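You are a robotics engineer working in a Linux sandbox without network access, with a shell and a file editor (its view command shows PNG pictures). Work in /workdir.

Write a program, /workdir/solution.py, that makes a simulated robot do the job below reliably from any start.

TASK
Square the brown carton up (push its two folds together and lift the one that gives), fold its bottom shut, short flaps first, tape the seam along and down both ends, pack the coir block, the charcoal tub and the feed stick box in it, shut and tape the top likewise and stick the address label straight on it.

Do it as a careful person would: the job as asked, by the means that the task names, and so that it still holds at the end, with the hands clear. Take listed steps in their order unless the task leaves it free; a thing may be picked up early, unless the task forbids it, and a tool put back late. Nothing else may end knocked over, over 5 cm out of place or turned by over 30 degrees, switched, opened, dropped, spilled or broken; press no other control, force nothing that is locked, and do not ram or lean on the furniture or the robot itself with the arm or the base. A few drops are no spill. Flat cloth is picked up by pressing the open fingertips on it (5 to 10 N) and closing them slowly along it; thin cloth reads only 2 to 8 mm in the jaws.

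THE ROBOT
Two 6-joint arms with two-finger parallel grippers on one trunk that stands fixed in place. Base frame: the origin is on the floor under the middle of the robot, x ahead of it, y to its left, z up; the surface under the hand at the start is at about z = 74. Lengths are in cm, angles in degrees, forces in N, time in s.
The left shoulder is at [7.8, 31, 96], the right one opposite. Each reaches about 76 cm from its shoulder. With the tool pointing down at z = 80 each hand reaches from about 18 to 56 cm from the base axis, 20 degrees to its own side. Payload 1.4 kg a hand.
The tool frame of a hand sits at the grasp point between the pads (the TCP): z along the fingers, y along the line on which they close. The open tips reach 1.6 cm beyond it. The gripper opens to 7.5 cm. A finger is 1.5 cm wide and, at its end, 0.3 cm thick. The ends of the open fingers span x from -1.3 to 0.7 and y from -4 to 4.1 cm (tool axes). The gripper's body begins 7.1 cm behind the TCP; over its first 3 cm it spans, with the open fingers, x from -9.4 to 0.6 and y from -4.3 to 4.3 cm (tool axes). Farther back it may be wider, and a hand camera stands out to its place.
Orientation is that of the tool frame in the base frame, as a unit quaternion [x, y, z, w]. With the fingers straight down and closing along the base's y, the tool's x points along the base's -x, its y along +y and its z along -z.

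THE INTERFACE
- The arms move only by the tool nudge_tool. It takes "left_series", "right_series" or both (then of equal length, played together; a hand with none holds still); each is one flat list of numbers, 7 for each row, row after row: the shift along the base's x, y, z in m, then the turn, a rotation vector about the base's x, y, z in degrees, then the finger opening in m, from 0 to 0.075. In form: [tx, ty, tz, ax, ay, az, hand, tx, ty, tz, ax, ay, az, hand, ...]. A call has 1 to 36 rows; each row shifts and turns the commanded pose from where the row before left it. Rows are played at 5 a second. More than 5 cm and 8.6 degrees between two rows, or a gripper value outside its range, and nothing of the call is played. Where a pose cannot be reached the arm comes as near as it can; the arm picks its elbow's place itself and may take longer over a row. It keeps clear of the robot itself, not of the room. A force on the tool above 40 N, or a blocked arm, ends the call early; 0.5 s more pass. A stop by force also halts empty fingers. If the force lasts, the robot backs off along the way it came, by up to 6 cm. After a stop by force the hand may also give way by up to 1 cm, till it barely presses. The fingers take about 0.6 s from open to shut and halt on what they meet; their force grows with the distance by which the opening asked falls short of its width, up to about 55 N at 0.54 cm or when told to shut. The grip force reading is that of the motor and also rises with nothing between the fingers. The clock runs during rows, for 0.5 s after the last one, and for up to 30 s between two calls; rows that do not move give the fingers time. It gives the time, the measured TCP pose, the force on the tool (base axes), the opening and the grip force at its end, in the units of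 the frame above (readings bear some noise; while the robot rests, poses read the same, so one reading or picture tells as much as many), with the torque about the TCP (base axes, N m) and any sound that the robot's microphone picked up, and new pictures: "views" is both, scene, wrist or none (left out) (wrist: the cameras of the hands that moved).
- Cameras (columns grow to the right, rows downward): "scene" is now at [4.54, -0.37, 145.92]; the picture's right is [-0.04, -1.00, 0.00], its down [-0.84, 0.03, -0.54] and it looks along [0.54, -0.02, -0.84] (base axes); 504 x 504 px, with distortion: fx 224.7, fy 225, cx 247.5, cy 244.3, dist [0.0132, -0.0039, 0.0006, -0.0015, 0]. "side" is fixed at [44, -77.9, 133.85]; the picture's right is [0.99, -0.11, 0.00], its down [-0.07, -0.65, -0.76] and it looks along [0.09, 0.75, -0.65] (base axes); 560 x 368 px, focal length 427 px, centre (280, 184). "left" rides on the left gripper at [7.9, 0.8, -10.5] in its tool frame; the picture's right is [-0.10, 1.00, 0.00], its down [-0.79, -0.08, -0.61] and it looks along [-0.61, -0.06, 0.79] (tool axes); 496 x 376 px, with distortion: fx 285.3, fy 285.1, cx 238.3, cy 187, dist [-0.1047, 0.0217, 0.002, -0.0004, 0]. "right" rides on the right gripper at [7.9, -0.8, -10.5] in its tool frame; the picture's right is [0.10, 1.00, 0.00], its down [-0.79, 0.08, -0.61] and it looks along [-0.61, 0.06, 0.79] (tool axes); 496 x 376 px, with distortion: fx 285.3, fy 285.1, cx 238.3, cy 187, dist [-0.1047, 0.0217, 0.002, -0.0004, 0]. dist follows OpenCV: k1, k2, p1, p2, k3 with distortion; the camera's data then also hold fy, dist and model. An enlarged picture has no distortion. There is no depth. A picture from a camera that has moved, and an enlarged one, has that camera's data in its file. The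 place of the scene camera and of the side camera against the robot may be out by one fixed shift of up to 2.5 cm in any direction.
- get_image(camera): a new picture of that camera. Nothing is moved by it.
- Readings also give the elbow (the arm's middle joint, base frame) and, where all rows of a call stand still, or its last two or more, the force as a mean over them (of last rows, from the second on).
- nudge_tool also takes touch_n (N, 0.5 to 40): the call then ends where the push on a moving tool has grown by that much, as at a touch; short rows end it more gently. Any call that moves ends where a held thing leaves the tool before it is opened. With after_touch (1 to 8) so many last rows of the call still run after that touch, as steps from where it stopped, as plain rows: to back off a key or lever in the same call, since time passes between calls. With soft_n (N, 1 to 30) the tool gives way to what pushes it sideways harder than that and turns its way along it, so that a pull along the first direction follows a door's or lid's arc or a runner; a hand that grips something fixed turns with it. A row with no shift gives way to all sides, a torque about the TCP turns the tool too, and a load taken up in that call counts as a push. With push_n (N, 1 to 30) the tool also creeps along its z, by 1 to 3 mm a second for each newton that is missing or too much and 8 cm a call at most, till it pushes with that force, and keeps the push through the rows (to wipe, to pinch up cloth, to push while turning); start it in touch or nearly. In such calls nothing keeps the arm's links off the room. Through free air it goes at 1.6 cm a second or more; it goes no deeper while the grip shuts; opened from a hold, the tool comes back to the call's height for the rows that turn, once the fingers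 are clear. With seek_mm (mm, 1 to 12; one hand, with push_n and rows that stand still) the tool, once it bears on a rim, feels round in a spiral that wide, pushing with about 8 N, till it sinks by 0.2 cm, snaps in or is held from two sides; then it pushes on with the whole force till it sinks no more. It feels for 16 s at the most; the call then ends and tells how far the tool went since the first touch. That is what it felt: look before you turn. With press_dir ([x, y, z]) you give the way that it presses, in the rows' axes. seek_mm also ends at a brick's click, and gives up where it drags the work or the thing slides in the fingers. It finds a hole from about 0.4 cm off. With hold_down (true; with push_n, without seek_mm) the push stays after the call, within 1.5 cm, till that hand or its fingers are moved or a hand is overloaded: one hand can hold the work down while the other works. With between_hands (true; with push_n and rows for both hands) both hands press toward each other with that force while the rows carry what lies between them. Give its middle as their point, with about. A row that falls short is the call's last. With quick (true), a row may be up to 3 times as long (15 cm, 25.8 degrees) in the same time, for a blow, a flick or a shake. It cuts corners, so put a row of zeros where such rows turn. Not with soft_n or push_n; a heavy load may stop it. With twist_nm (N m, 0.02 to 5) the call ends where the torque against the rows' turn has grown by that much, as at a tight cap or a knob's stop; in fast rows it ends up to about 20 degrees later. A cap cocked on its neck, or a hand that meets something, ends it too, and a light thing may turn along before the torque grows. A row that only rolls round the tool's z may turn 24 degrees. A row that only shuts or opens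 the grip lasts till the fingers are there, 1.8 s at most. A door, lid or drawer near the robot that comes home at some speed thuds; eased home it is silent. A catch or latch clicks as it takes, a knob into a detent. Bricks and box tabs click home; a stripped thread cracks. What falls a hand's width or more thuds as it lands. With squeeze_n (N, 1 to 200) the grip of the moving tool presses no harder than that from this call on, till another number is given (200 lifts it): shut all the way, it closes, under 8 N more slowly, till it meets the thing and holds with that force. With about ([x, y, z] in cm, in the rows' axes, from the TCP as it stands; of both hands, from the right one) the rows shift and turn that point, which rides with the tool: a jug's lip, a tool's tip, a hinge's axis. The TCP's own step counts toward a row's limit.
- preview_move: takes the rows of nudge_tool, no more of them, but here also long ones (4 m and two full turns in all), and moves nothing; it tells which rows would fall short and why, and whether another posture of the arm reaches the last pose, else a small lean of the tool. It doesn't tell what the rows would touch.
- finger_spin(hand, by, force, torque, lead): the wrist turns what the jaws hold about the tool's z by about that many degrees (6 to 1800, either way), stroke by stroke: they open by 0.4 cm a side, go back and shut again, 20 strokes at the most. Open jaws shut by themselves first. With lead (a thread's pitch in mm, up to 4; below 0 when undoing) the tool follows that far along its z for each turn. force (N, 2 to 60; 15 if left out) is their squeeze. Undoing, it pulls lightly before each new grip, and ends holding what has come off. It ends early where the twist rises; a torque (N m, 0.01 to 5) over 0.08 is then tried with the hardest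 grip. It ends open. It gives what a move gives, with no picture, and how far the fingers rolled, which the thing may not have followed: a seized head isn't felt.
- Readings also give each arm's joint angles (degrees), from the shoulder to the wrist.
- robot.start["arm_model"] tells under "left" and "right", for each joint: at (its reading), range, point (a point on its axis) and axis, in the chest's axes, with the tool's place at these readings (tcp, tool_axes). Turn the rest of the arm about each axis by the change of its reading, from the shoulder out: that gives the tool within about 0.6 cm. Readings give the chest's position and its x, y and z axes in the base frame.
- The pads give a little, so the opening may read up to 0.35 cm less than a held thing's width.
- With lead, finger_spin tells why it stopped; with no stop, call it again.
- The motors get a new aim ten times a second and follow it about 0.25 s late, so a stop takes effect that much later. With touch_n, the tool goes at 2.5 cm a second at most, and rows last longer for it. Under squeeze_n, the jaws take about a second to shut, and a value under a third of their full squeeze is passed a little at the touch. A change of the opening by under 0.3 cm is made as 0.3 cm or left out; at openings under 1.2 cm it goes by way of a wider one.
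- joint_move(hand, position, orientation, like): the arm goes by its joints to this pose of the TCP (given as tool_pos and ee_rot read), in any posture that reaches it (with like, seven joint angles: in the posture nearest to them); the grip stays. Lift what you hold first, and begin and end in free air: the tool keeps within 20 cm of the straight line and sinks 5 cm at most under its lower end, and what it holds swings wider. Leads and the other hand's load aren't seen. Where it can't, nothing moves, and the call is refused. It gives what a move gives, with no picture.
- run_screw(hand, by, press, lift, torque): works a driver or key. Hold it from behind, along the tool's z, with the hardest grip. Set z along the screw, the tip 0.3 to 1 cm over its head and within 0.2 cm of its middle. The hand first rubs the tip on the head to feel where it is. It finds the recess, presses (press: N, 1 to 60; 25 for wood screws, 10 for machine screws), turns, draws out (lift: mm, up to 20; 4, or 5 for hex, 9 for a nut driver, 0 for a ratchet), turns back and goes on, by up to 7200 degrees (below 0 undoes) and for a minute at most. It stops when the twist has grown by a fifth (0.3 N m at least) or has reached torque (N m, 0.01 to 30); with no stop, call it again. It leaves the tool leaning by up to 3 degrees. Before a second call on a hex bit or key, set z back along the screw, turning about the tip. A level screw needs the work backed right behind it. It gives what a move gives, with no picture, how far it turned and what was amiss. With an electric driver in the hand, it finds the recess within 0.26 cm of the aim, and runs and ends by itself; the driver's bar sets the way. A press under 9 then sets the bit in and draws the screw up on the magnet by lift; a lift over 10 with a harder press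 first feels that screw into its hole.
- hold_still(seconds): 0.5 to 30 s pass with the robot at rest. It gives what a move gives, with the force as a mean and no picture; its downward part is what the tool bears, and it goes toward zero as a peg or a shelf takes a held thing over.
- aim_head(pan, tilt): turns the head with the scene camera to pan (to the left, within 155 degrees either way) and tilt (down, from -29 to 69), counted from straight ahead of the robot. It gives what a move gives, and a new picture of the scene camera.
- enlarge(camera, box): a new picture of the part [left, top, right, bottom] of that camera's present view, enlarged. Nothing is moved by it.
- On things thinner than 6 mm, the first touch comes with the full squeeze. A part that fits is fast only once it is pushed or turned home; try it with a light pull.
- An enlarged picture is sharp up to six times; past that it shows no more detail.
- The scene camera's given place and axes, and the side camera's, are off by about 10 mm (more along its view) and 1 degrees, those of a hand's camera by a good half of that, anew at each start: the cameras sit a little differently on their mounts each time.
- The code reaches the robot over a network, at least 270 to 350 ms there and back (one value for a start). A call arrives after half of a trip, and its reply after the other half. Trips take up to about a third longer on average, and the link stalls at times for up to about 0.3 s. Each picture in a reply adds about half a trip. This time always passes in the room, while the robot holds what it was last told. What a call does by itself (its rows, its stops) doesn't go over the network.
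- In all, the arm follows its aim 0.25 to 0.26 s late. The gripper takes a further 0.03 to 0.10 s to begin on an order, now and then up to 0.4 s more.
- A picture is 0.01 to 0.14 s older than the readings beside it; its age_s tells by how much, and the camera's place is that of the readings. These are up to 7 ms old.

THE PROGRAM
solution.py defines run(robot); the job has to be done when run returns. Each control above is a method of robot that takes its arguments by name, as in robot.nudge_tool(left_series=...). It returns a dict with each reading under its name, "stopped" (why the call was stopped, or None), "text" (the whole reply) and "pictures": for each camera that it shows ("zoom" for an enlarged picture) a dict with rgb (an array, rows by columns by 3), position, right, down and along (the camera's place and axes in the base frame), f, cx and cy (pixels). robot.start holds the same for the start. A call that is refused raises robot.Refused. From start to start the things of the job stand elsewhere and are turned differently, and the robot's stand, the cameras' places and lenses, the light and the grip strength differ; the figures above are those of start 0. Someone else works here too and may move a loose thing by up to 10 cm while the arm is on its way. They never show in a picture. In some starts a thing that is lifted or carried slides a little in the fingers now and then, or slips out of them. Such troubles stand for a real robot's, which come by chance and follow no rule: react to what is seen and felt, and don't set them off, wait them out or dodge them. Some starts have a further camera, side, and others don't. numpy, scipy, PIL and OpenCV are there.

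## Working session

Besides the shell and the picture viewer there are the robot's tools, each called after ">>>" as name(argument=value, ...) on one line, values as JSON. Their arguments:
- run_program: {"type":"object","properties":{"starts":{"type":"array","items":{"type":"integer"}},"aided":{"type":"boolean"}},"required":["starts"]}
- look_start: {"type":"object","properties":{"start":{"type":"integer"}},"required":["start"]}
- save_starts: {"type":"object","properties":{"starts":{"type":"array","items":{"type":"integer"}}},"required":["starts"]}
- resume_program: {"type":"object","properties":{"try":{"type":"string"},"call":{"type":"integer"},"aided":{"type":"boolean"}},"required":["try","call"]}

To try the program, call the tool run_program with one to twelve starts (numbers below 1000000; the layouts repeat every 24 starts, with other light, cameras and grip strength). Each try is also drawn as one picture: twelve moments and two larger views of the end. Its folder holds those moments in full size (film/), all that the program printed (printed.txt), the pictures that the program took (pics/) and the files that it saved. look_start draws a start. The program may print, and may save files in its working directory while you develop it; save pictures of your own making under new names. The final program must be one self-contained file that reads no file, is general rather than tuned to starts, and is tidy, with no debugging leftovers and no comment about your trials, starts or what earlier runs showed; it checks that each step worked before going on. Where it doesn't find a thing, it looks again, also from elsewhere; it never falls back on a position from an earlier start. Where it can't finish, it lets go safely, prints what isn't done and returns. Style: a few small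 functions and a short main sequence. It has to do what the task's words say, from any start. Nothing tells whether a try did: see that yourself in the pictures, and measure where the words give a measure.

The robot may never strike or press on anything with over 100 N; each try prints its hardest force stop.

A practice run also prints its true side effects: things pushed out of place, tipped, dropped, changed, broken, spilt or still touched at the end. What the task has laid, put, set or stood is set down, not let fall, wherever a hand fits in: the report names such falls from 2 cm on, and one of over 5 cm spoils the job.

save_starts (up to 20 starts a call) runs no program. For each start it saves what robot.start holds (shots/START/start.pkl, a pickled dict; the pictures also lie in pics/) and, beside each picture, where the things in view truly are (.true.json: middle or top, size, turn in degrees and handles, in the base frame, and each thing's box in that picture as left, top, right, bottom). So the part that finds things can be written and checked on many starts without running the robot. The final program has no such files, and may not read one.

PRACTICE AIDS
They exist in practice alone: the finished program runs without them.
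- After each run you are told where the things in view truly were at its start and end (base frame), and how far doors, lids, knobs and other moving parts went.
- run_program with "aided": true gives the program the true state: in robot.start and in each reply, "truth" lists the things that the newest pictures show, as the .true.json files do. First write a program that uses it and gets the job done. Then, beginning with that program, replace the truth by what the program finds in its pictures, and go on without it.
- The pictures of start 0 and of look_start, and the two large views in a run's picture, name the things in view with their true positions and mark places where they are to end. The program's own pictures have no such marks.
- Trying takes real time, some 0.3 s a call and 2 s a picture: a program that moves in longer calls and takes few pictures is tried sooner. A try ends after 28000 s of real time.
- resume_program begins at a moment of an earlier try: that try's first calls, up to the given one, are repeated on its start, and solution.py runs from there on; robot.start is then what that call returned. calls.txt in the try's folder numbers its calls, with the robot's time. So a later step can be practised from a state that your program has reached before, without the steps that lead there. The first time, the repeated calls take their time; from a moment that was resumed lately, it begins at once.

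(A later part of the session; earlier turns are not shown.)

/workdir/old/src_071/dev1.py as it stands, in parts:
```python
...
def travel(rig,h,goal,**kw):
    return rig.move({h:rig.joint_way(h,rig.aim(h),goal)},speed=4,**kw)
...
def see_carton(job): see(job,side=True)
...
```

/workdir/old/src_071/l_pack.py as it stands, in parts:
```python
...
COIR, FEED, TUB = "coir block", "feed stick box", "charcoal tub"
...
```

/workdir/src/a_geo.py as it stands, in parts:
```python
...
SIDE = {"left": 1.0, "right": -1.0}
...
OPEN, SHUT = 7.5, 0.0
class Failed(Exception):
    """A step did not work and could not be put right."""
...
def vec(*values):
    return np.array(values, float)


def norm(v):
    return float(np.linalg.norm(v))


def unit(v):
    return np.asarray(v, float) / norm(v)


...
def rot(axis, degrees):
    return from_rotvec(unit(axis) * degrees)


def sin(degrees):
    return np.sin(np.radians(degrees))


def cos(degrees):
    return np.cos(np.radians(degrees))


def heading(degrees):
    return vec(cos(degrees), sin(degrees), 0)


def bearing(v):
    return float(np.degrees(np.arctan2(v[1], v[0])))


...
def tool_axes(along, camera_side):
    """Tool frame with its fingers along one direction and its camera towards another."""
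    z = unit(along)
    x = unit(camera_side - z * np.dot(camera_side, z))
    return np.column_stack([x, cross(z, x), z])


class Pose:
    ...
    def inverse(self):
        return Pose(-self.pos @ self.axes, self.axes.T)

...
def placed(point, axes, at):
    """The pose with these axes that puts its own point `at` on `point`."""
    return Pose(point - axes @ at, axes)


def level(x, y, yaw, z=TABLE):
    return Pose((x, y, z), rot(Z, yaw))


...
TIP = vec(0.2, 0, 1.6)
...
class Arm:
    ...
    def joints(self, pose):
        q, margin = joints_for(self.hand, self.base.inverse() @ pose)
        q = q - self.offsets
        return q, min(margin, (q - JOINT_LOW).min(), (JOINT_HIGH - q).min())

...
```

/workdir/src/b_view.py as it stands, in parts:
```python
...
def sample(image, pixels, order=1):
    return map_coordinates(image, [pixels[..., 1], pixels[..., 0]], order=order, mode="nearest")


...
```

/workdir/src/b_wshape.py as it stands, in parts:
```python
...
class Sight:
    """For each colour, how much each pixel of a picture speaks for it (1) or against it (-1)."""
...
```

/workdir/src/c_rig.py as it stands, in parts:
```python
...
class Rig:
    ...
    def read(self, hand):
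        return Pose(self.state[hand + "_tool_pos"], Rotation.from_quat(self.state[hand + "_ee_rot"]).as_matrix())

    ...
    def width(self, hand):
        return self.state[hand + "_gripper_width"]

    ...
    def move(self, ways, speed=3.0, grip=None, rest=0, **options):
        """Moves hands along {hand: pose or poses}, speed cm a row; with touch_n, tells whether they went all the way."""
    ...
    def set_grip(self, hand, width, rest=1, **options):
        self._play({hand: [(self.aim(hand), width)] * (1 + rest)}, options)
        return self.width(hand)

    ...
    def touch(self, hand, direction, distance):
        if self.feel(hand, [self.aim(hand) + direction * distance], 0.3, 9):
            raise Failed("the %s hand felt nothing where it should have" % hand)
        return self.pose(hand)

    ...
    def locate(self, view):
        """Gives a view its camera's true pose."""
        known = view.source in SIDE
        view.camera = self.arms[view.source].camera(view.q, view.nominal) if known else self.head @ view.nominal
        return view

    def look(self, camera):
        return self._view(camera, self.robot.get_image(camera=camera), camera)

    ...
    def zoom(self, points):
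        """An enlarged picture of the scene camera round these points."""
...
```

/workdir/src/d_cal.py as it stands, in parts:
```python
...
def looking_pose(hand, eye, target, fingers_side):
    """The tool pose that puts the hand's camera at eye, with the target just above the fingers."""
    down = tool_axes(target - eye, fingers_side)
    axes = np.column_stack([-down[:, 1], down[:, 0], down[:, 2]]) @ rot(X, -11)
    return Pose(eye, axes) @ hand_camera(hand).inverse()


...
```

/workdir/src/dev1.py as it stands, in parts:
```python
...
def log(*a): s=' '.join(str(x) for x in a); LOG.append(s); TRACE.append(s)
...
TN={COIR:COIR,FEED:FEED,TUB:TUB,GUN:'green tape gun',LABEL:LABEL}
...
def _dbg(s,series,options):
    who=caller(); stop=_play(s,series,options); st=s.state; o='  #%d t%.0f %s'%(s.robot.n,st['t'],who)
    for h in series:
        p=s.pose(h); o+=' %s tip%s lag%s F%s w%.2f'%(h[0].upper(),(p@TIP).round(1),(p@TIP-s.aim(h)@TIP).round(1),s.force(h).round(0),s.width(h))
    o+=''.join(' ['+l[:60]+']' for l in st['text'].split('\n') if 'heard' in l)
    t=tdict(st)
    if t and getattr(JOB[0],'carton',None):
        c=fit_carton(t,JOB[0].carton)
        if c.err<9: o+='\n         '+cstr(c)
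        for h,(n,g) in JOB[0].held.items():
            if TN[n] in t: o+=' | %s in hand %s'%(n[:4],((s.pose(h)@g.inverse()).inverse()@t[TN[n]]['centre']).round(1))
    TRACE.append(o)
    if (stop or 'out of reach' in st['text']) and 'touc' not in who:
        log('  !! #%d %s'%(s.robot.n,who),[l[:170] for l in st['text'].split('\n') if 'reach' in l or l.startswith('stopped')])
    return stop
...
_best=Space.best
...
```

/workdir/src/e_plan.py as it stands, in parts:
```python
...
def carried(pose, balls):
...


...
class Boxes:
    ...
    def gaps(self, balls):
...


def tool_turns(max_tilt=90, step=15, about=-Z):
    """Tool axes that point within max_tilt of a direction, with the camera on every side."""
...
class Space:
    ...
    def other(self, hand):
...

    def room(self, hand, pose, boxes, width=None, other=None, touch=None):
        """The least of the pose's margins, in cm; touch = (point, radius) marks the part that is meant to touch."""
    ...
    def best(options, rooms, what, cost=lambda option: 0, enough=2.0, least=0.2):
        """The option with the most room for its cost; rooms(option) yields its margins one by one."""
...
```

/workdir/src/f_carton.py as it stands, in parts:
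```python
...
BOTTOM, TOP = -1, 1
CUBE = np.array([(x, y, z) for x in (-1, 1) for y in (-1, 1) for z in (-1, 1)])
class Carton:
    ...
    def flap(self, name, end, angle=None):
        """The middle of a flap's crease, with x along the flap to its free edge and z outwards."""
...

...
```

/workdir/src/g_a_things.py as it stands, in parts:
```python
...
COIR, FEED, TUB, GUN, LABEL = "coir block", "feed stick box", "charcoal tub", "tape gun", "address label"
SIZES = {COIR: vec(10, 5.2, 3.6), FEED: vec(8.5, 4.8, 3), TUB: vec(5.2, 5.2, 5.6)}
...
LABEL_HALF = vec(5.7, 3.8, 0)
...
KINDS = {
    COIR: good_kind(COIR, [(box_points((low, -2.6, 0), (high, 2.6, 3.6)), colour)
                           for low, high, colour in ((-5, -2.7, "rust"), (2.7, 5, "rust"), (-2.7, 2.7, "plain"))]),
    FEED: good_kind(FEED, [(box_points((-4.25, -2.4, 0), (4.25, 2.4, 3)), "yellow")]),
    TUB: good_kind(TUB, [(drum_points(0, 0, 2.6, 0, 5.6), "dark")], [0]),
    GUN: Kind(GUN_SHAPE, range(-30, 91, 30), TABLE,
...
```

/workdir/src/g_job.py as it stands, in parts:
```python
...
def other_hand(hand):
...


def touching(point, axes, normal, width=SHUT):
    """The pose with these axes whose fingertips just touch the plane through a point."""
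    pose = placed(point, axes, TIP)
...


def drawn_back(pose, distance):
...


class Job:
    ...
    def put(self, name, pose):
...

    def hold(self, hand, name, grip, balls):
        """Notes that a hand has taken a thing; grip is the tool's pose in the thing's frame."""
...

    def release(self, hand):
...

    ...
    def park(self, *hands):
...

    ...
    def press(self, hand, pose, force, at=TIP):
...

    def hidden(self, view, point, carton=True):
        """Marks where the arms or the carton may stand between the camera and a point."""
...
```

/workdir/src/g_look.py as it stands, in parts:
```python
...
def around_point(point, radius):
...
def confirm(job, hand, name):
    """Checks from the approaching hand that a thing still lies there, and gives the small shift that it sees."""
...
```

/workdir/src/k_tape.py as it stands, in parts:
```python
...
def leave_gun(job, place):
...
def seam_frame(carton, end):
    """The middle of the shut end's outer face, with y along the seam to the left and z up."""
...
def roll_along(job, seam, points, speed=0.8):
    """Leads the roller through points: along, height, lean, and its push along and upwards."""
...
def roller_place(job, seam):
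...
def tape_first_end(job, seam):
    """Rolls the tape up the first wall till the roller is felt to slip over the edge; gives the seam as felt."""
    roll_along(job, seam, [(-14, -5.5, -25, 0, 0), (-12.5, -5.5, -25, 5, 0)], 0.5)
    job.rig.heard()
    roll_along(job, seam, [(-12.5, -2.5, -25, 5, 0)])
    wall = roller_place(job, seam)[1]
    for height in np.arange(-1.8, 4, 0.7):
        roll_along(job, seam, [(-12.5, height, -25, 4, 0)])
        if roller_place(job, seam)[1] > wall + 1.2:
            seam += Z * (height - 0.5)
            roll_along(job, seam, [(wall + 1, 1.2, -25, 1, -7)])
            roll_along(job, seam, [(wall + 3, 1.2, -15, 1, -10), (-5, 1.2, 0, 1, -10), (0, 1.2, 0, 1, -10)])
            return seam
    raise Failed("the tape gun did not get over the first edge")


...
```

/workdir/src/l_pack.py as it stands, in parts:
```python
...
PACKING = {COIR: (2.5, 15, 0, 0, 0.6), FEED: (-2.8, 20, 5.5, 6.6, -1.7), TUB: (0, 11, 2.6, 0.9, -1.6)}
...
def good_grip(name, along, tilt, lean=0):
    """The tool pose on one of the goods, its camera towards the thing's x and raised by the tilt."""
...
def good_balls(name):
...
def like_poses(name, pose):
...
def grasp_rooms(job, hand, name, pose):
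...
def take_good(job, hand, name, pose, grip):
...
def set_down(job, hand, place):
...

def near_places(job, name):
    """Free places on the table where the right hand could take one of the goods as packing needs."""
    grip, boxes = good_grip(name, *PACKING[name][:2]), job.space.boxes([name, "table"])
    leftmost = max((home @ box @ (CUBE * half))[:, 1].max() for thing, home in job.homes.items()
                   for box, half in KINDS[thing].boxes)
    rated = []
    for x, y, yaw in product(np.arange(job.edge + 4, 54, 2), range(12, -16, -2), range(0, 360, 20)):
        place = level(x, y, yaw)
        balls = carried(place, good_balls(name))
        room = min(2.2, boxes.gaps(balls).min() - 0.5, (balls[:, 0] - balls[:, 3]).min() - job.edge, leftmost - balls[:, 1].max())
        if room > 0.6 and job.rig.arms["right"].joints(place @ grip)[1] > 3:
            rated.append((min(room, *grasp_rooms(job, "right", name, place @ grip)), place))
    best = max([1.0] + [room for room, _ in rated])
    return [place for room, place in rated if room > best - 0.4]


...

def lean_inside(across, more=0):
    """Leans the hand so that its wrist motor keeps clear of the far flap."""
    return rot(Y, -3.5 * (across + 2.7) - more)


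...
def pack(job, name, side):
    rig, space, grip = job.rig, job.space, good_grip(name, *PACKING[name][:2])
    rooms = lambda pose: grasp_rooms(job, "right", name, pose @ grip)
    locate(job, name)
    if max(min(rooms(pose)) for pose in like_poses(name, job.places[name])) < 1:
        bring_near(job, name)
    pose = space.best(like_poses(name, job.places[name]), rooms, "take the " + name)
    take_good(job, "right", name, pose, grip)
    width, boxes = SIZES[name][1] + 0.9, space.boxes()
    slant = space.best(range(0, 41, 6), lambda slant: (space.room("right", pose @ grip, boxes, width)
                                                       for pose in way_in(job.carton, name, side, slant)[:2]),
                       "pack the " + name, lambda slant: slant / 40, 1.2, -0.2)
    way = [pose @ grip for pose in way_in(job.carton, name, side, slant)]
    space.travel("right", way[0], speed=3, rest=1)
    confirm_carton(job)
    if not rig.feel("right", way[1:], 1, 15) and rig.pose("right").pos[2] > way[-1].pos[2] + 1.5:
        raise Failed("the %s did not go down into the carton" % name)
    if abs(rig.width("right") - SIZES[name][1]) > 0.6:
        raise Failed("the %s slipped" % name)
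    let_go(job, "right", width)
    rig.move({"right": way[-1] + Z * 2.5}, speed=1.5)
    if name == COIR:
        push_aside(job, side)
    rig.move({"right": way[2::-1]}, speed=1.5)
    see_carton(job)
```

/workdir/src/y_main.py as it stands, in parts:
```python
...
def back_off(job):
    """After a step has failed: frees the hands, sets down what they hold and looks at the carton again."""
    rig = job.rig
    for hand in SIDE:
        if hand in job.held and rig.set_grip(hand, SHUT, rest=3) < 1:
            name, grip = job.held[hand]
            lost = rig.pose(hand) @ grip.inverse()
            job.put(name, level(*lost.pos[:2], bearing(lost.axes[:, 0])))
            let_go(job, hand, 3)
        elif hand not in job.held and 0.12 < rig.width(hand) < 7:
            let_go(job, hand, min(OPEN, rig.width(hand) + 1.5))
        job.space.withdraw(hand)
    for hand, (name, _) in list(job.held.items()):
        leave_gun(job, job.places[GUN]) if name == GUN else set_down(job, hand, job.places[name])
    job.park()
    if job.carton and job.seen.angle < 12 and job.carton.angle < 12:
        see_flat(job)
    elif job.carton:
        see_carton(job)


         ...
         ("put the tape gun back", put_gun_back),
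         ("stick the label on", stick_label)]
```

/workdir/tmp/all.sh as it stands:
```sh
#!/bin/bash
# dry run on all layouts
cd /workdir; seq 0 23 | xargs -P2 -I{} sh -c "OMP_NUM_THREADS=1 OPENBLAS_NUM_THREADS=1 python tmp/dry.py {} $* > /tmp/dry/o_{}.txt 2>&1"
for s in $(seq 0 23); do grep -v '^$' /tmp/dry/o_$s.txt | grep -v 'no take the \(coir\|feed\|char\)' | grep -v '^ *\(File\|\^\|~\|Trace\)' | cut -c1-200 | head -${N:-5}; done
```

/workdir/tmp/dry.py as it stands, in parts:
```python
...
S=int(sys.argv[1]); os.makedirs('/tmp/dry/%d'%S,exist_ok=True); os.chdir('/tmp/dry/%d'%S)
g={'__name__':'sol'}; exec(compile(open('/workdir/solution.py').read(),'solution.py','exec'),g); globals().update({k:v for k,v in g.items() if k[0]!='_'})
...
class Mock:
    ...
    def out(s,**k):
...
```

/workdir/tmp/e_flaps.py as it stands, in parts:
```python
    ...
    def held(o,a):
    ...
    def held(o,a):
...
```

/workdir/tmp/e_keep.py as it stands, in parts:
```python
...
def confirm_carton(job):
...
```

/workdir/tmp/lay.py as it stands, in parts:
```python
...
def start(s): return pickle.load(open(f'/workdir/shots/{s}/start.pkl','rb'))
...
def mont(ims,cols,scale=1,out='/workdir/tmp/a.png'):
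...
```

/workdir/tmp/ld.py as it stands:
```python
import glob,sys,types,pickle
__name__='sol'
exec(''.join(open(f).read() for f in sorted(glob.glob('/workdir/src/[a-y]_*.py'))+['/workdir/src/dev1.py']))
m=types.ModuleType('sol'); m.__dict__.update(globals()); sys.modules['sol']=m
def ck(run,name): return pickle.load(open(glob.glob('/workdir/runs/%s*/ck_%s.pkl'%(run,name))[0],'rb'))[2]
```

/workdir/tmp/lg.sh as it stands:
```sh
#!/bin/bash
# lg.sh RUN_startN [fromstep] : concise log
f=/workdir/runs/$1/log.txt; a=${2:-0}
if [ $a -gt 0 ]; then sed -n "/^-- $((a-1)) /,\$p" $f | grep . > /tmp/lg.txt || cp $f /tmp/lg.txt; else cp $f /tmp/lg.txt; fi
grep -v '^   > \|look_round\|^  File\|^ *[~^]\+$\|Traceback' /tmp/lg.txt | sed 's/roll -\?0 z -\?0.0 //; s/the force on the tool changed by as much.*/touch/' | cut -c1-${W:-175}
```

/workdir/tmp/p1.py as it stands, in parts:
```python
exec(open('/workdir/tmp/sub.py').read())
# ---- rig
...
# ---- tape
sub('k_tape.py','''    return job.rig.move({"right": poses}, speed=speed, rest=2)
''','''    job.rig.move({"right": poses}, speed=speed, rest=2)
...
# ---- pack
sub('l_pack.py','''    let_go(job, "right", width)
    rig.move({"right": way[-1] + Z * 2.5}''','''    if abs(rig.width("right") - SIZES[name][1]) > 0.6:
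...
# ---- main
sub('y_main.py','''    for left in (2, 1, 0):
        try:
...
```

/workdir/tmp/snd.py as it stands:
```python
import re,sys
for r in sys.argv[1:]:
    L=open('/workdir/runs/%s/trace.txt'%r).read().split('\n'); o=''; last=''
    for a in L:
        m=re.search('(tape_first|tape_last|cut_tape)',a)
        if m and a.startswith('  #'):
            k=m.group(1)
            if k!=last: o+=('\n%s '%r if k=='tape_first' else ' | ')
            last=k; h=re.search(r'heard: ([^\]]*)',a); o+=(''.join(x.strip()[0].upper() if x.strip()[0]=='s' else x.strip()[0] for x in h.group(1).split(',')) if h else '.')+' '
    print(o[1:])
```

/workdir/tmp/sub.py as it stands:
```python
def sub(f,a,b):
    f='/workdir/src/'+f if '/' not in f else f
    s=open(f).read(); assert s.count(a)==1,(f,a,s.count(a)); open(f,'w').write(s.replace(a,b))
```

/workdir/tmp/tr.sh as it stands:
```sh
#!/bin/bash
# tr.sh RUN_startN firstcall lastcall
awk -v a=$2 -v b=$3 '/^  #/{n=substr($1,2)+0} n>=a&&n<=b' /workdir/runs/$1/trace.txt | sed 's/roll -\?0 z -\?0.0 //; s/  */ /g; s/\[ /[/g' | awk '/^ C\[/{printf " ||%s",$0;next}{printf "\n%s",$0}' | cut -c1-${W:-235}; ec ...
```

```bash
cd /workdir; cat > src/m_label.py <<'E'


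# ---------------------------------------------------------------- the address label
# The label's frame has x along it, away from the end that sticks out of the feeder.

PEELED = "peeled label"
DROOP = np.array([(4.5 * k - 3, y, -0.7 * k * k, 1) for k in (0, 1, 2) for y in (-3, 3)])


def label_grip(pitch, side, skew):
    """The tool pose that pinches the label's near end by its faces."""
    return placed(X * (1.5 - LABEL_HALF[0]), rot(Z, skew) @ tool_axes(vec(cos(pitch), 0, -sin(pitch)), Y * side), Z * TIP[2])


def label_place(job):
    """Where the poster shows the label: along the middle of one long flap."""
    return seam_frame(job.carton, TOP) @ level(3.2, 0, -90, 0)


def way_down(place, grip):
    """The hand's poses that let the label's drooping end down on the top first, then the rest."""
    return [place @ (grip + vec(ahead, 0, height)) for ahead, height in ((1.5, 8), (1.5, 5.3), (0.7, 4), (0, 2.5), (-0.3, 0.9))]


def take_label(job):
    """The left hand draws the label off its feeder."""
    locate(job, LABEL)
    rig, space, boxes = job.rig, job.space, job.space.boxes()
    pose = lambda o: job.places[LABEL] @ label_grip(o[0], *o[2:])
    away = lambda o: pose(o) - job.places[LABEL].axes[:, 0] * 10 + Z * 6

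    def rooms(o):
        yield space.room("left", pose(o), boxes, 3, touch=(pose(o) @ TIP, 5))
        yield min(space.room("left", at, boxes, 3) for at in (drawn_back(pose(o), 5.5), away(o)))
        for at in way_down(label_place(job), label_grip(*o[1:])):
            yield space.room("left", at, boxes, 1.2, touch=(at @ TIP, 5))
    choice = space.best(product(range(0, 46, 5), (20, 24, 28), (1, -1), range(-30, 31, 10)), rooms, "take the label",
                        lambda o: (abs(o[0] - 10) + o[1] - 20 + abs(o[3])) / 30, 1.5)
    space.travel("left", drawn_back(pose(choice), 5.5), width=3, rest=2)
    confirm(job, "left", LABEL)
    rig.move({"left": [drawn_back(pose(choice), 4), pose(choice)]}, speed=1, rest=2)
    rig.set_grip("left", SHUT)
    rig.move({"left": away(choice)}, speed=0.6, rest=1)
    job.hold("left", PEELED, label_grip(*choice[1:]), DROOP)


def label_is_seen(job):
    place = label_place(job)
    view = job.rig.zoom(around_point(place.pos, 14))
    sight = Sight(view, job.hidden(view, place.pos, False))
    pixels = view.pixels(place @ [(x, y, 0) for x in np.arange(-4, 4.1, 0.5) for y in np.arange(-2.5, 2.6, 0.5)])
    return np.median(sample(np.maximum(sight.evidence["card"], sight.evidence["rust"]), pixels)) < 0


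def fingertip_on_label(job, spots, other=None):
    """A function that gives the right hand's pose on a spot of the label, turned so that it has room on all of these."""
    space, boxes, place = job.space, job.space.boxes(), label_place(job)
    pose = lambda spot, axes: touching(place @ vec(*spot, 0), axes, Z)
    rooms = lambda axes: (space.room("right", pose(spot, axes), boxes, SHUT, other, (pose(spot, axes) @ TIP, 6)) for spot in spots)
    axes = space.best(tool_turns(36, 12), rooms, "press the label on", lambda axes: 4 + 4 * axes[2, 2])
    space.travel("right", pose(spots[0], axes) + Z * 2, width=SHUT)
    lower = Z * (job.rig.touch("right", -Z, 3.5).pos - pose(spots[0], axes).pos)[2]
    return lambda spot, force, height=0: job.press("right", pose(spot, axes) + lower + Z * height, -Z * force)


def lay_label(job):
    """Lays the label on the top; the right fingertips hold it while the left ones slip out."""
    rig, place = job.rig, label_place(job)
    if "left" not in job.held and not label_is_seen(job):
        take_label(job)
    if "left" in job.held:
        way = way_down(place, job.held["left"][1])
        job.space.travel("left", way[0], speed=3, rest=2)
        confirm_carton(job)
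        job.release("left")
        rig.move({"left": way[1:]}, speed=0.6, rest=1)
        fingertip = fingertip_on_label(job, [(2, 0)], job.space.other("right"))
        rig.move({"right": fingertip((2, 0), 9)}, speed=0.6, rest=1)
        rig.set_grip("left", 1.2)
        rig.move({"left": [way[-1] + place.axes @ vec(-5, 0, 2), way[-1] + place.axes @ vec(-9, 0, 4.5)]}, speed=0.6)
        rig.move({"right": fingertip((2, 0), 0, 3)}, speed=1)
    see_carton(job)
    if not label_is_seen(job):
        raise Failed("the label is not on the carton")


def press_label(job):
    """Dabs the label down all over; wiping would drag the carton."""
    spots = list(product((0, -2.4, -4.8, 2.4, 4.8), (0, -2.9, 2.9)))
    fingertip = fingertip_on_label(job, spots)
    dabs = [fingertip(spot, *state) for spot in spots for state in ((0, 1.8), (9, 0), (9, 0), (0, 1.8))]
    job.rig.move({"right": [fingertip(spots[0], 0, 1.8)] + dabs + [dabs[-1] + Z * 2]}, speed=1.2)
    job.park()
    if not label_is_seen(job):
        raise Failed("the label is not on the carton")
E
cat > tmp/p2.py <<'E'
exec(open('/workdir/tmp/sub.py').read())
sub('k_tape.py','''    roll_along(job, seam, [(-12.5, -2.5, -25, 5, 0)])
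''','''    roll_along(job, seam, [(roller_place(job, seam)[1], -2.5, -25, 4.2, 0)])
''')
sub('k_tape.py','''        roll_along(job, seam, [(-12.5, height, -25, 4, 0)])
        if roller_place(job, seam)[1] > wall + 1.2:
''','''        roll_along(job, seam, [(wall, height, -25, 4.2, 0)])
        if roller_place(job, seam)[1] > wall + 1:
''')
sub('y_main.py','''        if hand in job.held and rig.set_grip(hand, SHUT, rest=3) < 1:
            name, grip = job.held[hand]
''','''        name, grip = job.held.get(hand, (None, None))
        if name in KINDS and rig.set_grip(hand, SHUT, rest=3) < 1:
''')
sub('y_main.py','elif hand not in job.held and 0.12 < rig.width(hand) < 7:','elif name is None and rig.width(hand) < 7:')
sub('y_main.py','''        leave_gun(job, job.places[GUN]) if name == GUN else set_down(job, hand, job.places[name])
''','''        if name == GUN:
            leave_gun(job, job.places[GUN])
        elif name in SIZES:
            set_down(job, hand, job.places[name])
''')
sub('y_main.py','''         ("stick the label on", stick_label)]''','''         ("lay the label on", lay_label),
         ("press the label on", press_label)]''')
sub('dev1.py',"if TN[n] in t: o+=","if TN.get(n) in t: o+=")
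sub('dev1.py',"s.pose(h); o+=' %s tip","s.pose(h); o+=' %s tip")
E
python tmp/p2.py
cat > tmp/e.py <<'E'

def dry_hooks(g):
    st={'n':0}
    def seen(job): st['n']+=1; return st['n']>1
    g.update(tape_is_seen=lambda *a:True,label_is_seen=seen,bear_down=lambda job,pose,a,f:job.rig.move({'left':job.press('left',pose,-Z*25)}),extra=lambda job:0)
_tis=tape_is_seen
def tape_is_seen(job,seam):
    r=_tis(job,seam); log('    tape seen',r); return r
_bd=bear_down
def bear_down(job,pose,asked,force):
    n=job.rig.robot.n; _bd(job,pose,asked,force); log('    bear',job.rig.robot.n-n,'calls',job.rig.force('left').round(0))
def extra(job):
    if _LAST<16: return
    seam=seam_frame(job.carton,TOP); S=job.space
    for h,s in SIDE.items():
        tgt=seam@vec(0,11.3*s,-5); B=S.boxes(); O=S.other(h)
        opts=[(seam@vec(a,(11.3+d)*s,z),k) for a in(-8,0,8) for d in(14,20,25) for z in(8,14,20) for k in range(0,360,30)]
        P=lambda o: looking_pose(h,o[0],tgt,heading(o[1]))
        try:
            o=_best(opts,lambda o:[S.room(h,P(o),B,OPEN,O)],'look',lambda o:2-2*abs(unit(o[0]-tgt)@seam.axes[:,1]),3,2)
            S.travel(h,P(o),width=OPEN,rest=1); TAG[0]='end'; job.rig.look(h); job.park(h)
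        except Failed as e: log('no look',e)
E
./m 0-16; (time N=4 tmp/all.sh) 2>&1 | tail -60
```

```text
 0 step 16 ok troubles 0 real 17
 1 step 16 ok troubles 0 real 14
 2 step 16 ok troubles 0 real 18
 3 step 16 ok troubles 0 real 16
 4 step 16 ok troubles 0 real 15
 5 step 16 ok troubles 0 real 16
 6 step 16 ok troubles 0 real 15
 7 step 16 ok troubles 0 real 17
 8 step 16 ok troubles 0 real 16
 9 step 16 ok troubles 0 real 18
10 step 9 FAILED Failed('found no way to bring the feed stick box near') troubles 0 real 10
   no options bring the feed stick box near
11 step 16 ok troubles 0 real 17
12 step 16 ok troubles 0 real 17
13 step 16 ok troubles 0 real 16
14 step 16 ok troubles 0 real 16
15 step 9 FAILED Failed('found no way to bring the feed stick box near') troubles 0 real 10
   no options bring the feed stick box near
16 step 16 ok troubles 0 real 19
   DRY: limit push_flaps:1715 trav. right [-20.  55.  35.  91. -36.  52.] -3
17 step 16 ok troubles 0 real 19
18 step 16 ok troubles 0 real 15
19 step 16 ok troubles 0 real 15
20 step 16 ok troubles 0 real 17
21 step 9 FAILED Failed('found no way to bring the feed stick box near') troubles 0 real 10
   no options bring the feed stick box near
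22 step 16 ok troubles 0 real 14
23 step 16 ok troubles 0 real 18

real	3m14.383s
user	6m16.026s
sys	0m3.921s
```

```bash
cd /workdir; cat > tmp/t3.py <<'E'
exec(open('/workdir/tmp/lay.py').read())
LAY=pickle.load(open('/workdir/tmp/layouts.pkl','rb'))
ims=[]
for S in (10,15,21):
    L=LAY[S]; lab=level(*L[LABEL],KINDS[LABEL].z); print(S,L['edge'],'label',lab,{n[:4]:lab.inverse()@level(*L[n]) for n in SIZES})
    job=pickle.load(open('/tmp/dry/%d/ck_8.pkl'%S,'rb'))[2]; name=FEED
    R=[]
    for hand,pose,tilt,lean,along in product(SIDE,like_poses(name,job.places[name]),range(-70,41,8),range(-40,41,10),(-2,0,2)):
        R.append((min(grasp_rooms(job,hand,name,pose@good_grip(name,along,tilt,lean))),hand,round(bearing(pose.axes[:,0])),tilt,lean,along))
    R.sort(reverse=True); print([(round(r[0],1),)+r[1:] for r in R[:6]]); print([(round(r[0],1),)+r[1:] for r in R if r[5]==0][:4]); print(len(near_places(job,name)))
    ims.append(start(S)['pictures']['scene']['rgb'][100:330,120:400])
mont(ims,3,1.6)
E
python tmp/t3.py
```

```text
10 24.5 label P(55.9,6.2,81.5;-26) {'coir': P(-18.3,-12.5,-7.5;24), 'feed': P(-8.6,-4.7,-7.5;-64), 'char': P(-24.1,-3.7,-7.5;-57)}
[(np.float64(1.5), 'right', -90, -14, 40, -2), (np.float64(1.4), 'right', -90, -6, 40, -2), (np.float64(1.4), 'left', 90, -38, -40, 2), (np.float64(1.4), 'left', 90, -30, -40, 2), (np.float64(1.3), 'left', -90, 10, 30, -2), (np.float64(1.3), 'left', 90, -22, -40, 2)]
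[(np.float64(1.2), 'left', 90, -38, -40, 0), (np.float64(1.1), 'left', 90, -30, -40, 0), (np.float64(1.1), 'left', 90, -46, -40, 0), (np.float64(1.1), 'left', 90, -14, -40, 0)]
61
15 24.5 label P(54.5,12.0,81.5;0) {'coir': P(-20.5,-4.0,-7.5;-2), 'feed': P(-9.5,0.5,-7.5;-94), 'char': P(-23.9,5.8,-7.5;121)}
[(np.float64(1.5), 'right', -94, -22, 40, 0), (np.float64(1.5), 'left', 86, -22, -40, -2), (np.float64(1.5), 'left', 86, -14, -40, -2), (np.float64(1.5), 'right', -94, -14, 40, 2), (np.float64(1.5), 'right', -94, -14, 40, 0), (np.float64(1.5), 'left', 86, -14, -40, 0)]
[(np.float64(1.5), 'right', -94, -22, 40, 0), (np.float64(1.5), 'right', -94, -14, 40, 0), (np.float64(1.5), 'left', 86, -14, -40, 0), (np.float64(1.5), 'left', 86, -22, -40, 0)]
53
21 34.5 label P(64.5,-3.0,81.5;0) {'coir': P(-20.5,-4.0,-7.5;-2), 'feed': P(-8.5,-3.4,-7.5;76), 'char': P(-26.1,7.4,-7.5;-84)}
[(np.float64(1.5), 'left', 76, -14, -40, -2), (np.float64(1.2), 'left', 76, -22, -40, -2), (np.float64(1.0), 'left', 76, -14, -30, -2), (np.float64(0.9), 'left', 76, -30, -40, -2), (np.float64(0.7), 'left', 76, 2, -40, 0), (np.float64(0.7), 'left', 76, -6, -40, -2)]
[(np.float64(0.7), 'left', 76, 2, -40, 0), (np.float64(0.6), 'left', 76, -6, -40, 0), (np.float64(0.5), 'left', 76, -14, -40, 0), (np.float64(0.5), 'left', 76, -22, -40, 0)]
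6
```

View /workdir/tmp/a.png

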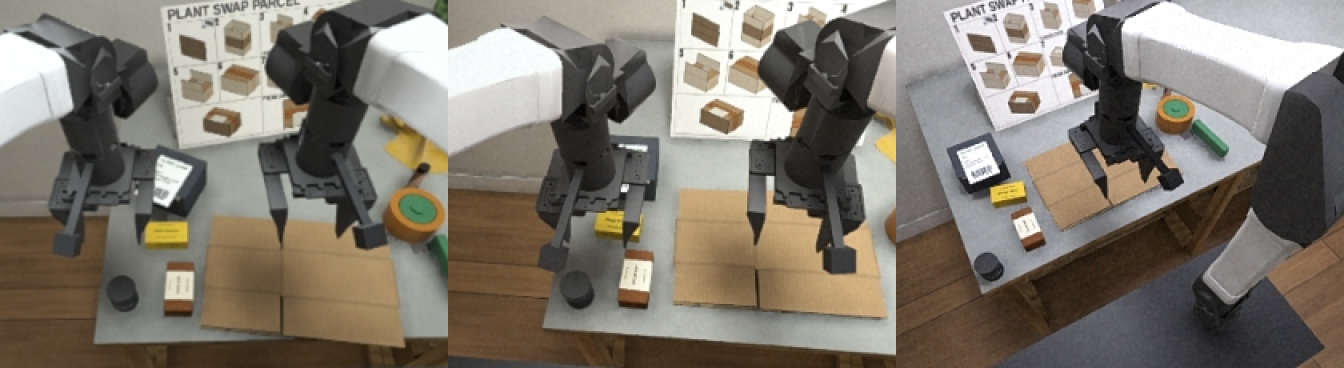

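```bash
cd /workdir; cat > tmp/p3.py <<'E'
exec(open('/workdir/tmp/sub.py').read())
s=open('/workdir/src/l_pack.py').read()
a=s.index('def near_places'); b=s.index('def lean_inside')
s=s[:a]+'''def table_room(job, name, place, lift=0):
    """The room round one of the goods at a place, up to the other things and to where the table is known to be."""
    leftmost = max((home @ box @ (CUBE * half))[:, 1].max() for thing, home in job.homes.items()
                   for box, half in KINDS[thing].boxes)
    balls = carried(place + Z * lift, good_balls(name))
    return min(job.space.boxes([name, "table"]).gaps(balls).min() - 0.5,
               (balls[:, 0] - balls[:, 3]).min() - job.edge, leftmost - balls[:, 1].max())


def near_places(job, name):
    """Free places on the table where the right hand could take one of the goods as packing needs."""
    grip, rated = good_grip(name, *PACKING[name][:2]), []
    for x, y, yaw in product(np.arange(job.edge + 4, 54, 2), range(12, -16, -2), range(0, 360, 20)):
        place = level(x, y, yaw)
        if job.rig.arms["right"].joints(place @ grip)[1] > 3 and table_room(job, name, place) > 0.6:
            rated.append((min(2.2, table_room(job, name, place), *grasp_rooms(job, "right", name, place @ grip)), place))
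    best = max([1.0] + [room for room, _ in rated])
    return [place for room, place in rated if room > best - 0.4]


def drag_clear(job, name):
    """A fingertip presses on one of the goods and draws it out of a place where the fingers can't get round it."""
    rig, space, start = job.rig, job.space, job.places[name]
    room = lambda shift, lift: table_room(job, name, start + shift, lift)
    shifts = [heading(angle) * length for angle, length in product(range(0, 360, 15), (3, 5, 7))]
    shift = space.best(shifts, lambda shift: (room(shift, 0) + 2, room(shift, 4), 9 * (room(shift / 2, 0) - min(1, room(0, 0))) + 6),
                       "draw the %s clear" % name, lambda shift: norm(shift) / 10, 6)
    way = lambda axes: [touching(start @ (Z * SIZES[name][2]) + shift * part, axes, Z) for part in (0, 0.5, 1)]
    boxes = space.boxes([name])
    hand, axes = space.best(product(SIDE, tool_turns(48, 12)), lambda o: (space.room(o[0], pose, boxes, SHUT) for pose in way(o[1])),
                            "draw the %s clear" % name, lambda o: 3 + 3 * o[1][2, 2])
    job.park(other_hand(hand))
    space.travel(hand, drawn_back(way(axes)[0], 2), width=SHUT)
    lower = rig.touch(hand, axes[:, 2], 3.5).pos - way(axes)[0].pos
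    rig.move({hand: [job.press(hand, pose + Z * lower[2], unit(shift) * pull - Z * 6)
                     for pose, pull in zip(way(axes), (0, 3, 3))]}, speed=0.6, rest=1)
    rig.move({hand: [rig.pose(hand), rig.pose(hand) + Z * 3]}, speed=1)
    job.put(name, start + shift)
    job.park(hand)
    locate(job, name)


def bring_near(job, name):
    """Sets one of the goods down where the right hand can take it as packing needs."""
    grasps = [(hand, pose, good_grip(name, 0, tilt, lean), abs(tilt + 10) / 60 + abs(lean) / 25) for hand, pose, tilt, lean
              in product(SIDE, like_poses(name, job.places[name]), range(-55, 11, 8), range(-16, 17, 8))]
    grasps = [(*o[:3], o[3] - min(1.5, *grasp_rooms(job, o[0], name, o[1] @ o[2]))) for o in grasps
              if all(room > 0.5 for room in grasp_rooms(job, o[0], name, o[1] @ o[2]))]
    if not grasps:
        return drag_clear(job, name)
    free = near_places(job, name)
    places = [end for place in free[::1 + len(free) // 30] for end in like_poses(name, place)[::2 if name == TUB else 1]]
    (hand, pose, grip, _), place = job.space.best(
        product(sorted(grasps, key=lambda o: o[3])[:40], places), lambda o: grasp_rooms(job, o[0][0], name, o[1] @ o[0][2]),
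        "bring the %s near" % name, lambda o: o[0][3] + norm(o[1].pos - o[0][1].pos) / 60, 1.5)
    take_good(job, hand, name, pose, grip)
    set_down(job, hand, place)


'''+s[b:]
open('/workdir/src/l_pack.py','w').write(s)
sub('l_pack.py','''    if max(min(rooms(pose)) for pose in like_poses(name, job.places[name])) < 1:
        bring_near(job, name)
''','''    for enough in (1, 0.6, 0.3):
        if max(min(rooms(pose)) for pose in like_poses(name, job.places[name])) < enough:
            bring_near(job, name)
''')
E
python tmp/p3.py; ./m 0-16; for s in 10 15 21; do python tmp/dry.py $s 9-16 +v | grep -v '^--' | head -7 | cut -c1-170; done
```

```text
10 step 16 ok troubles 0 real 7
   > draw the feed stick box clear [-4.95 -4.95  0.  ] room 5.1 0s
   > draw the feed stick box clear left (array([ 0.,  0., -1.]), array([0.8, 0.6, 0. ])) room 2.0 0s
   > bring the feed stick box near left P(41.2,0.9,74.0;90) P(0.0,0.0,2.7;0) -1.45 P(34.5,0.0,74.0;160) room 2.2 0s
   > take the feed stick box P(34.5,0.0,74.0;-20) room 2.3 0s
   > pack the feed stick box 0 room 0.9 0s
   > take the charcoal tub P(32.6,13.4,74.0;-8) room 2.5 0s
15 step 16 ok troubles 0 real 8
   > draw the feed stick box clear [-4.95 -4.95  0.  ] room 5.5 0s
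   > draw the feed stick box clear left (array([ 0.,  0., -1.]), array([-0.,  1.,  0.])) room 2.2 0s
   > bring the feed stick box near left P(40.1,7.6,74.0;86) P(0.0,0.0,2.7;0) -1.45 P(40.5,2.0,74.0;160) room 1.8 0s
   > take the feed stick box P(40.5,2.0,74.0;-20) room 2.3 0s
   > pack the feed stick box 0 room 0.9 0s
   > take the charcoal tub P(30.6,17.8,74.0;1) room 1.2 0s
21 step 16 ok troubles 0 real 8
   > draw the feed stick box clear [-6.76  1.81  0.  ] room 5.9 0s
   > draw the feed stick box clear right (array([ 0.2,  0.1, -1. ]), array([ 0.6, -0.8,  0. ])) room 2.4 0s
   > bring the feed stick box near left P(49.2,-4.6,74.0;76) P(0.0,0.0,2.7;0) -0.88 P(48.5,2.0,74.0;100) room 1.4 0s
   > take the feed stick box P(48.5,2.0,74.0;100) room 2.3 0s
   > pack the feed stick box 0 room 0.9 0s
   > take the charcoal tub P(38.4,4.4,74.0;-39) room 3.3 0s
```

```bash
cd /workdir; ./m 6-7 074_start11
```

```text
resume 074_start11 call 224
```

>>> resume_program(try="074_start11", call=224, aided=true)

```text
start 11: the program ran to its end; ended at 1012 s after 77 calls; force stops 0; side effects: none; picture: runs/076_start11/film.png
truly, at the start (base frame, cm): brown carton middle [37.3, -18.7, 74.2], turned -81.0 degrees; coir block middle [40.1, -0.9, 75.8], turned -3.0 degrees; brown carton inside top [32.9, -19.4, 81.8], turned -81.0 degrees; charcoal tub middle [29.0, 4.2, 76.8], turned -21.0 degrees; feed stick box middle [41.3, 8.9, 75.5], turned -36.0 degrees; address label middle [56.0, 2.8, 81.5], turned -110.0 degrees; brown carton left wall middle [36.7, -15.2, 74.8], turned to 2.0 degrees (shut 90.0, open 0.0); brown carton front bottom flap middle [28.5, -20.1, 74.2], turned to 0.0 degrees (shut 90.0, open 0.0); brown carton left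 bottom flap middle [28.4, -16.6, 74.8], turned to 0.0 degrees (shut 90.0, open 0.0); brown carton back wall middle [39.7, -33.5, 75.1], turned to 178.0 degrees (shut 90.0, open 0.0); brown carton front top flap middle [46.1, -17.3, 74.2], turned to 0.0 degrees (shut 90.0, open 0.0); brown carton left top flap middle [45.1, -13.9, 74.8], turned to 0.0 degrees (shut 90.0, open 0.0); brown carton back bottom flap middle [30.9, -34.9, 75.1], turned to 0.0 degrees (shut 90.0, open 0.0); brown carton back top flap middle [48.5, -32.1, 75.1], turned to 0.0 degrees (shut 90.0, open 0.0); label feeder middle [58.5, 1.9, 77.7], turned -110.0 degrees; green tape gun middle [45.2, -59.7, 76.9], turned 5.0 degrees
truly, at the end (base frame, cm): brown carton middle [49.3, -20.6, 79.2], turned -59.0 degrees; coir block middle [40.1, -0.9, 75.8], turned -3.0 degrees; brown carton inside top [42.7, -24.5, 74.8], turned -59.0 degrees; charcoal tub middle [29.0, 4.2, 76.8], turned -21.0 degrees; feed stick box middle [41.3, 8.9, 75.5], turned -36.0 degrees; address label middle [56.0, 2.8, 81.5], turned -110.0 degrees; green tape gun middle [37.7, -63.4, 76.9], turned 35.0 degrees; brown carton back top flap middle [36.5, -28.9, 88.1], turned to 1.3 degrees (shut 90.0, open 0.0); brown carton right top flap middle [48.5, -34.3, 87.7], turned to 0.9 degrees (shut 90.0, open 0.0); brown carton back wall middle [36.4, -28.9, 79.2], turned to 92.6 degrees (shut 90.0, open 0.0); brown carton right wall middle [48.6, -34.4, 79.2], turned to 87.4 degrees (shut 90.0, open 0.0); brown carton back bottom flap middle [39.7, -27.0, 74.2], turned to 90.2 degrees (shut 90.0, open 0.0); brown carton right bottom flap middle [46.5, -31.2, 74.6], turned to 90.5 degrees (shut 90.0, open 0.0)
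truly, parts that move: brown carton left wall turns from 90 (shut) to 0 (open) degrees: 2 at the start, 2 to 135 on the way, 87.4 at the end; brown carton front bottom flap turns from 90 (shut) to 0 (open) degrees: 0 at the start, -4.3 to 90.5 on the way, 90.4 at the end; brown carton left bottom flap turns from 90 (shut) to 0 (open) degrees: 0 at the start, -0.1 to 164.8 on the way, 92.6 at the end; brown carton back wall turns from 90 (shut) to 0 (open) degrees: 178 at the start, 45 to 178 on the way, 92.6 at the end; brown carton front top flap turns from 90 (shut) to 0 (open) degrees: 0 at the start, -1.9 to 3.3 on the way, 0.5 at the end; brown carton left top flap turns from 90 (shut) to 0 (open) degrees: 0 at the start, 0 to 0 on the way, 0 at the end; brown carton back bottom flap turns from 90 (shut) to 0 (open) degrees: 0 at the start, -17.7 to 90.4 on the way, 90.2 at the end; brown carton back top flap turns from 90 (shut) to 0 (open) degrees: 0 at the start, -0.7 to 7.8 on the way, 1.3 at the end
step 7 ok troubles 0 real 265
```

```bash
cd /workdir; tmp/lg.sh 076_start11; python tmp/snd.py 076_start11; python tmp/tc.py 076_start11;  W=200 tmp/tr.sh 076_start11 245 265 | sed 's/ roll -\?[0-9] z -\?0.[0-9] ang.*//; s/w2.1.//; s/ roll\.//; s/ ang 8.*//' | cut -c1-150; ./m 9-16 074_start10
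```

```text
    locate:1091  tape g P(37.3,-63.5,74.0;34) err [-0.3 -0.4] -1
    confirm:1125  tape g P(37.5,-63.5,74.0;35) err [-0.1 -0.4] 0
    confirm:1125  tape g P(37.4,-63.4,74.0;36) err [-0.2 -0.3] 1
    bear 1 calls [-2.  4. 28.]
    bear 3 calls [-1.  0. 20.]
    locate:1091  tape g P(37.5,-63.7,74.0;34) err [-0.2 -0.3] -1
    tape seen True
-- 6 tape the bottom done, call 273, t 911, real 189
-- 7 turn the carton upright done, call 301, t 1012, real 265
076_start11 . r . r . r . . rrr  | rrr . r . . rr  | S . 

 #245 t819 tape_first_end:1894 R tip[51.1 -43.7 108.1] lag[0.2 -0.5 -1. ] F[2. -2. -4.]  || C[41.7 -24.1 21.1 90. ]
 #246 t821 tape_first_end:1897 R tip[51.1 -43.9 108.3] lag[-0.2 0.5 -0.6] F[1. -2. 0.]  || C[41.7 -24.1 21.1 90. ]
 #247 t828 tape_first_end:1898 R tip[44.6 -26.5 111.5] lag[0.8 -0. 1.9] F[1. -1. 6.]  [heard: rip, rip, rip] || C[41.7 -24.1 21.1 90. ]
 #248 t831 lift_off:1971 move. L tip[38.5 -16.2 95. ] lag[0.1 -0. -0.3] F[2. -1. -1.] w7.50 [heard: rip] || C[41.7 -24.1 21.1 89.9]
 > hold the carton (array([-0.3, -0.9, -0.3]), array([-0.6, -0.1, 0.8])) 7 room 1.4 0s
 #249 t833 hold_carton:1965 trav. L tip[37.7 -15.4 97.5] lag[0.1 -0.2 -0.2] F[4. -3. 1.] w7.50 || C[41.7 -24.1 21. 90.1]
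 #250 t839 hold_carton:1965 trav. L tip[44.6 -15.9 101.3] lag[0.1 -0.1 -0. ] F[-9. 4. -0.] w0.00 || C[41.6 -24.1 21.2 89.9]
 #251 t844 bear_down:1928 move. L tip[45.2 -15.4 93.2] lag[0.1 0. -0.1] F[-0. 1. 1.] w0.00 || C[41.6 -24.1 21.1 89.8]
 #252 t847 bear_down:1928 move. L tip[45.2 -15.4 92.1] lag[-0.1 -0.7 3. ] F[4. -1. 11.] w0.00 || C[41.6 -24.2 21.1 89.9]
 #253 t850 bear_down:1928 move. L tip[45.1 -15.3 91.6] lag[-0.1 -1.7 6.1] F[-1. 0. 20.] w0.00 || C[41.5 -24.2 21.1 89.8]
 bear 3 calls [-1. 0. 20.]
 #254 t857 tape_last_end:1905 R tip[36.6 -5.4 108.8] lag[-0. -0.3 -0.4] F[0. -3. -1.]  [heard: rip, rip, rip] || C[41.5 -24.2 21.2 89.8]
 #255 t858 tape_last_end:1908 R tip[36.3 -4.8 108.8] lag[-0. -0.4 -0.4] F[-0. -2. -1.]  || C[41.5 -24.2 21.2 89.8]
 #256 t860 tape_last_end:1908 R tip[36.1 -4.1 108.8] lag[-0.1 -0.4 -0.4] F[-1. -2. -1.]  [heard: rip] || C[41.5 -24.2 21.2 89.8]
 #257 t862 tape_last_end:1908 R tip[35.9 -3.4 108.8] lag[-0. -0.3 -0.4] F[-1. -2. -1.]  || C[41.5 -24.2 21.2 89.8]
 #258 t863 tape_last_end:1908 R tip[35.6 -2.5 108.4] lag[-0. -0.1 -0.8] F[1. -2. -5.]  || C[41.5 -24.2 21.2 89.8]
 #259 t866 tape_last_end:1911 R tip[35.7 -2.1 102.3] lag[-0.2 2. -0.4] F[-3. 5. -2.]  [heard: rip, rip] || C[41.5 -24.2 21.1 90. ]
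 #260 t869 cut_tape:1919 R tip[36.6 -4.6 104.2] lag[-0.4 2.2 -0.2] F[-2. 6. -4.]  [heard: snap] || C[41.5 -24.2 21.1 90. ]
 #261 t872 cut_tape:1922 R tip[35.2 -1.3 112.7] lag[-0.1 0. -1.2] F[0. -0. -5.]  || C[41.5 -24.2 21.1 89.9]
 #262 t876 lift_off:1971 move. L tip[44.7 -15.7 101.7] lag[0.3 0. -0.2] F[-8. 3. -2.] w0.00 || C[41.4 -24.2 21. 89.8]
 #263 t884 tape_seam:2001 park. L tip[23.9 41.5 97.6] lag[0.2 -0.1 -0.1] F[3. 1. 2.] w0.00 || C[41.4 -24.2 21. 90. ]
 #264 t892 leave_gun:1817 trav. R tip[51. -58.2 102.7] lag[-0.9 -0.1 -1.2] F[0. 0. -3.]  || C[41.4 -24.3 21.1 90. ]
 #265 t899 leave_gun:1817 trav. R tip[34.3 -67.8 78.5] lag[-0.6 -0.5 -0.5] F[-3. 6. -4.]  || C[41.3 -24.3 21.2 90.1]

resume 074_start10 call 324
```

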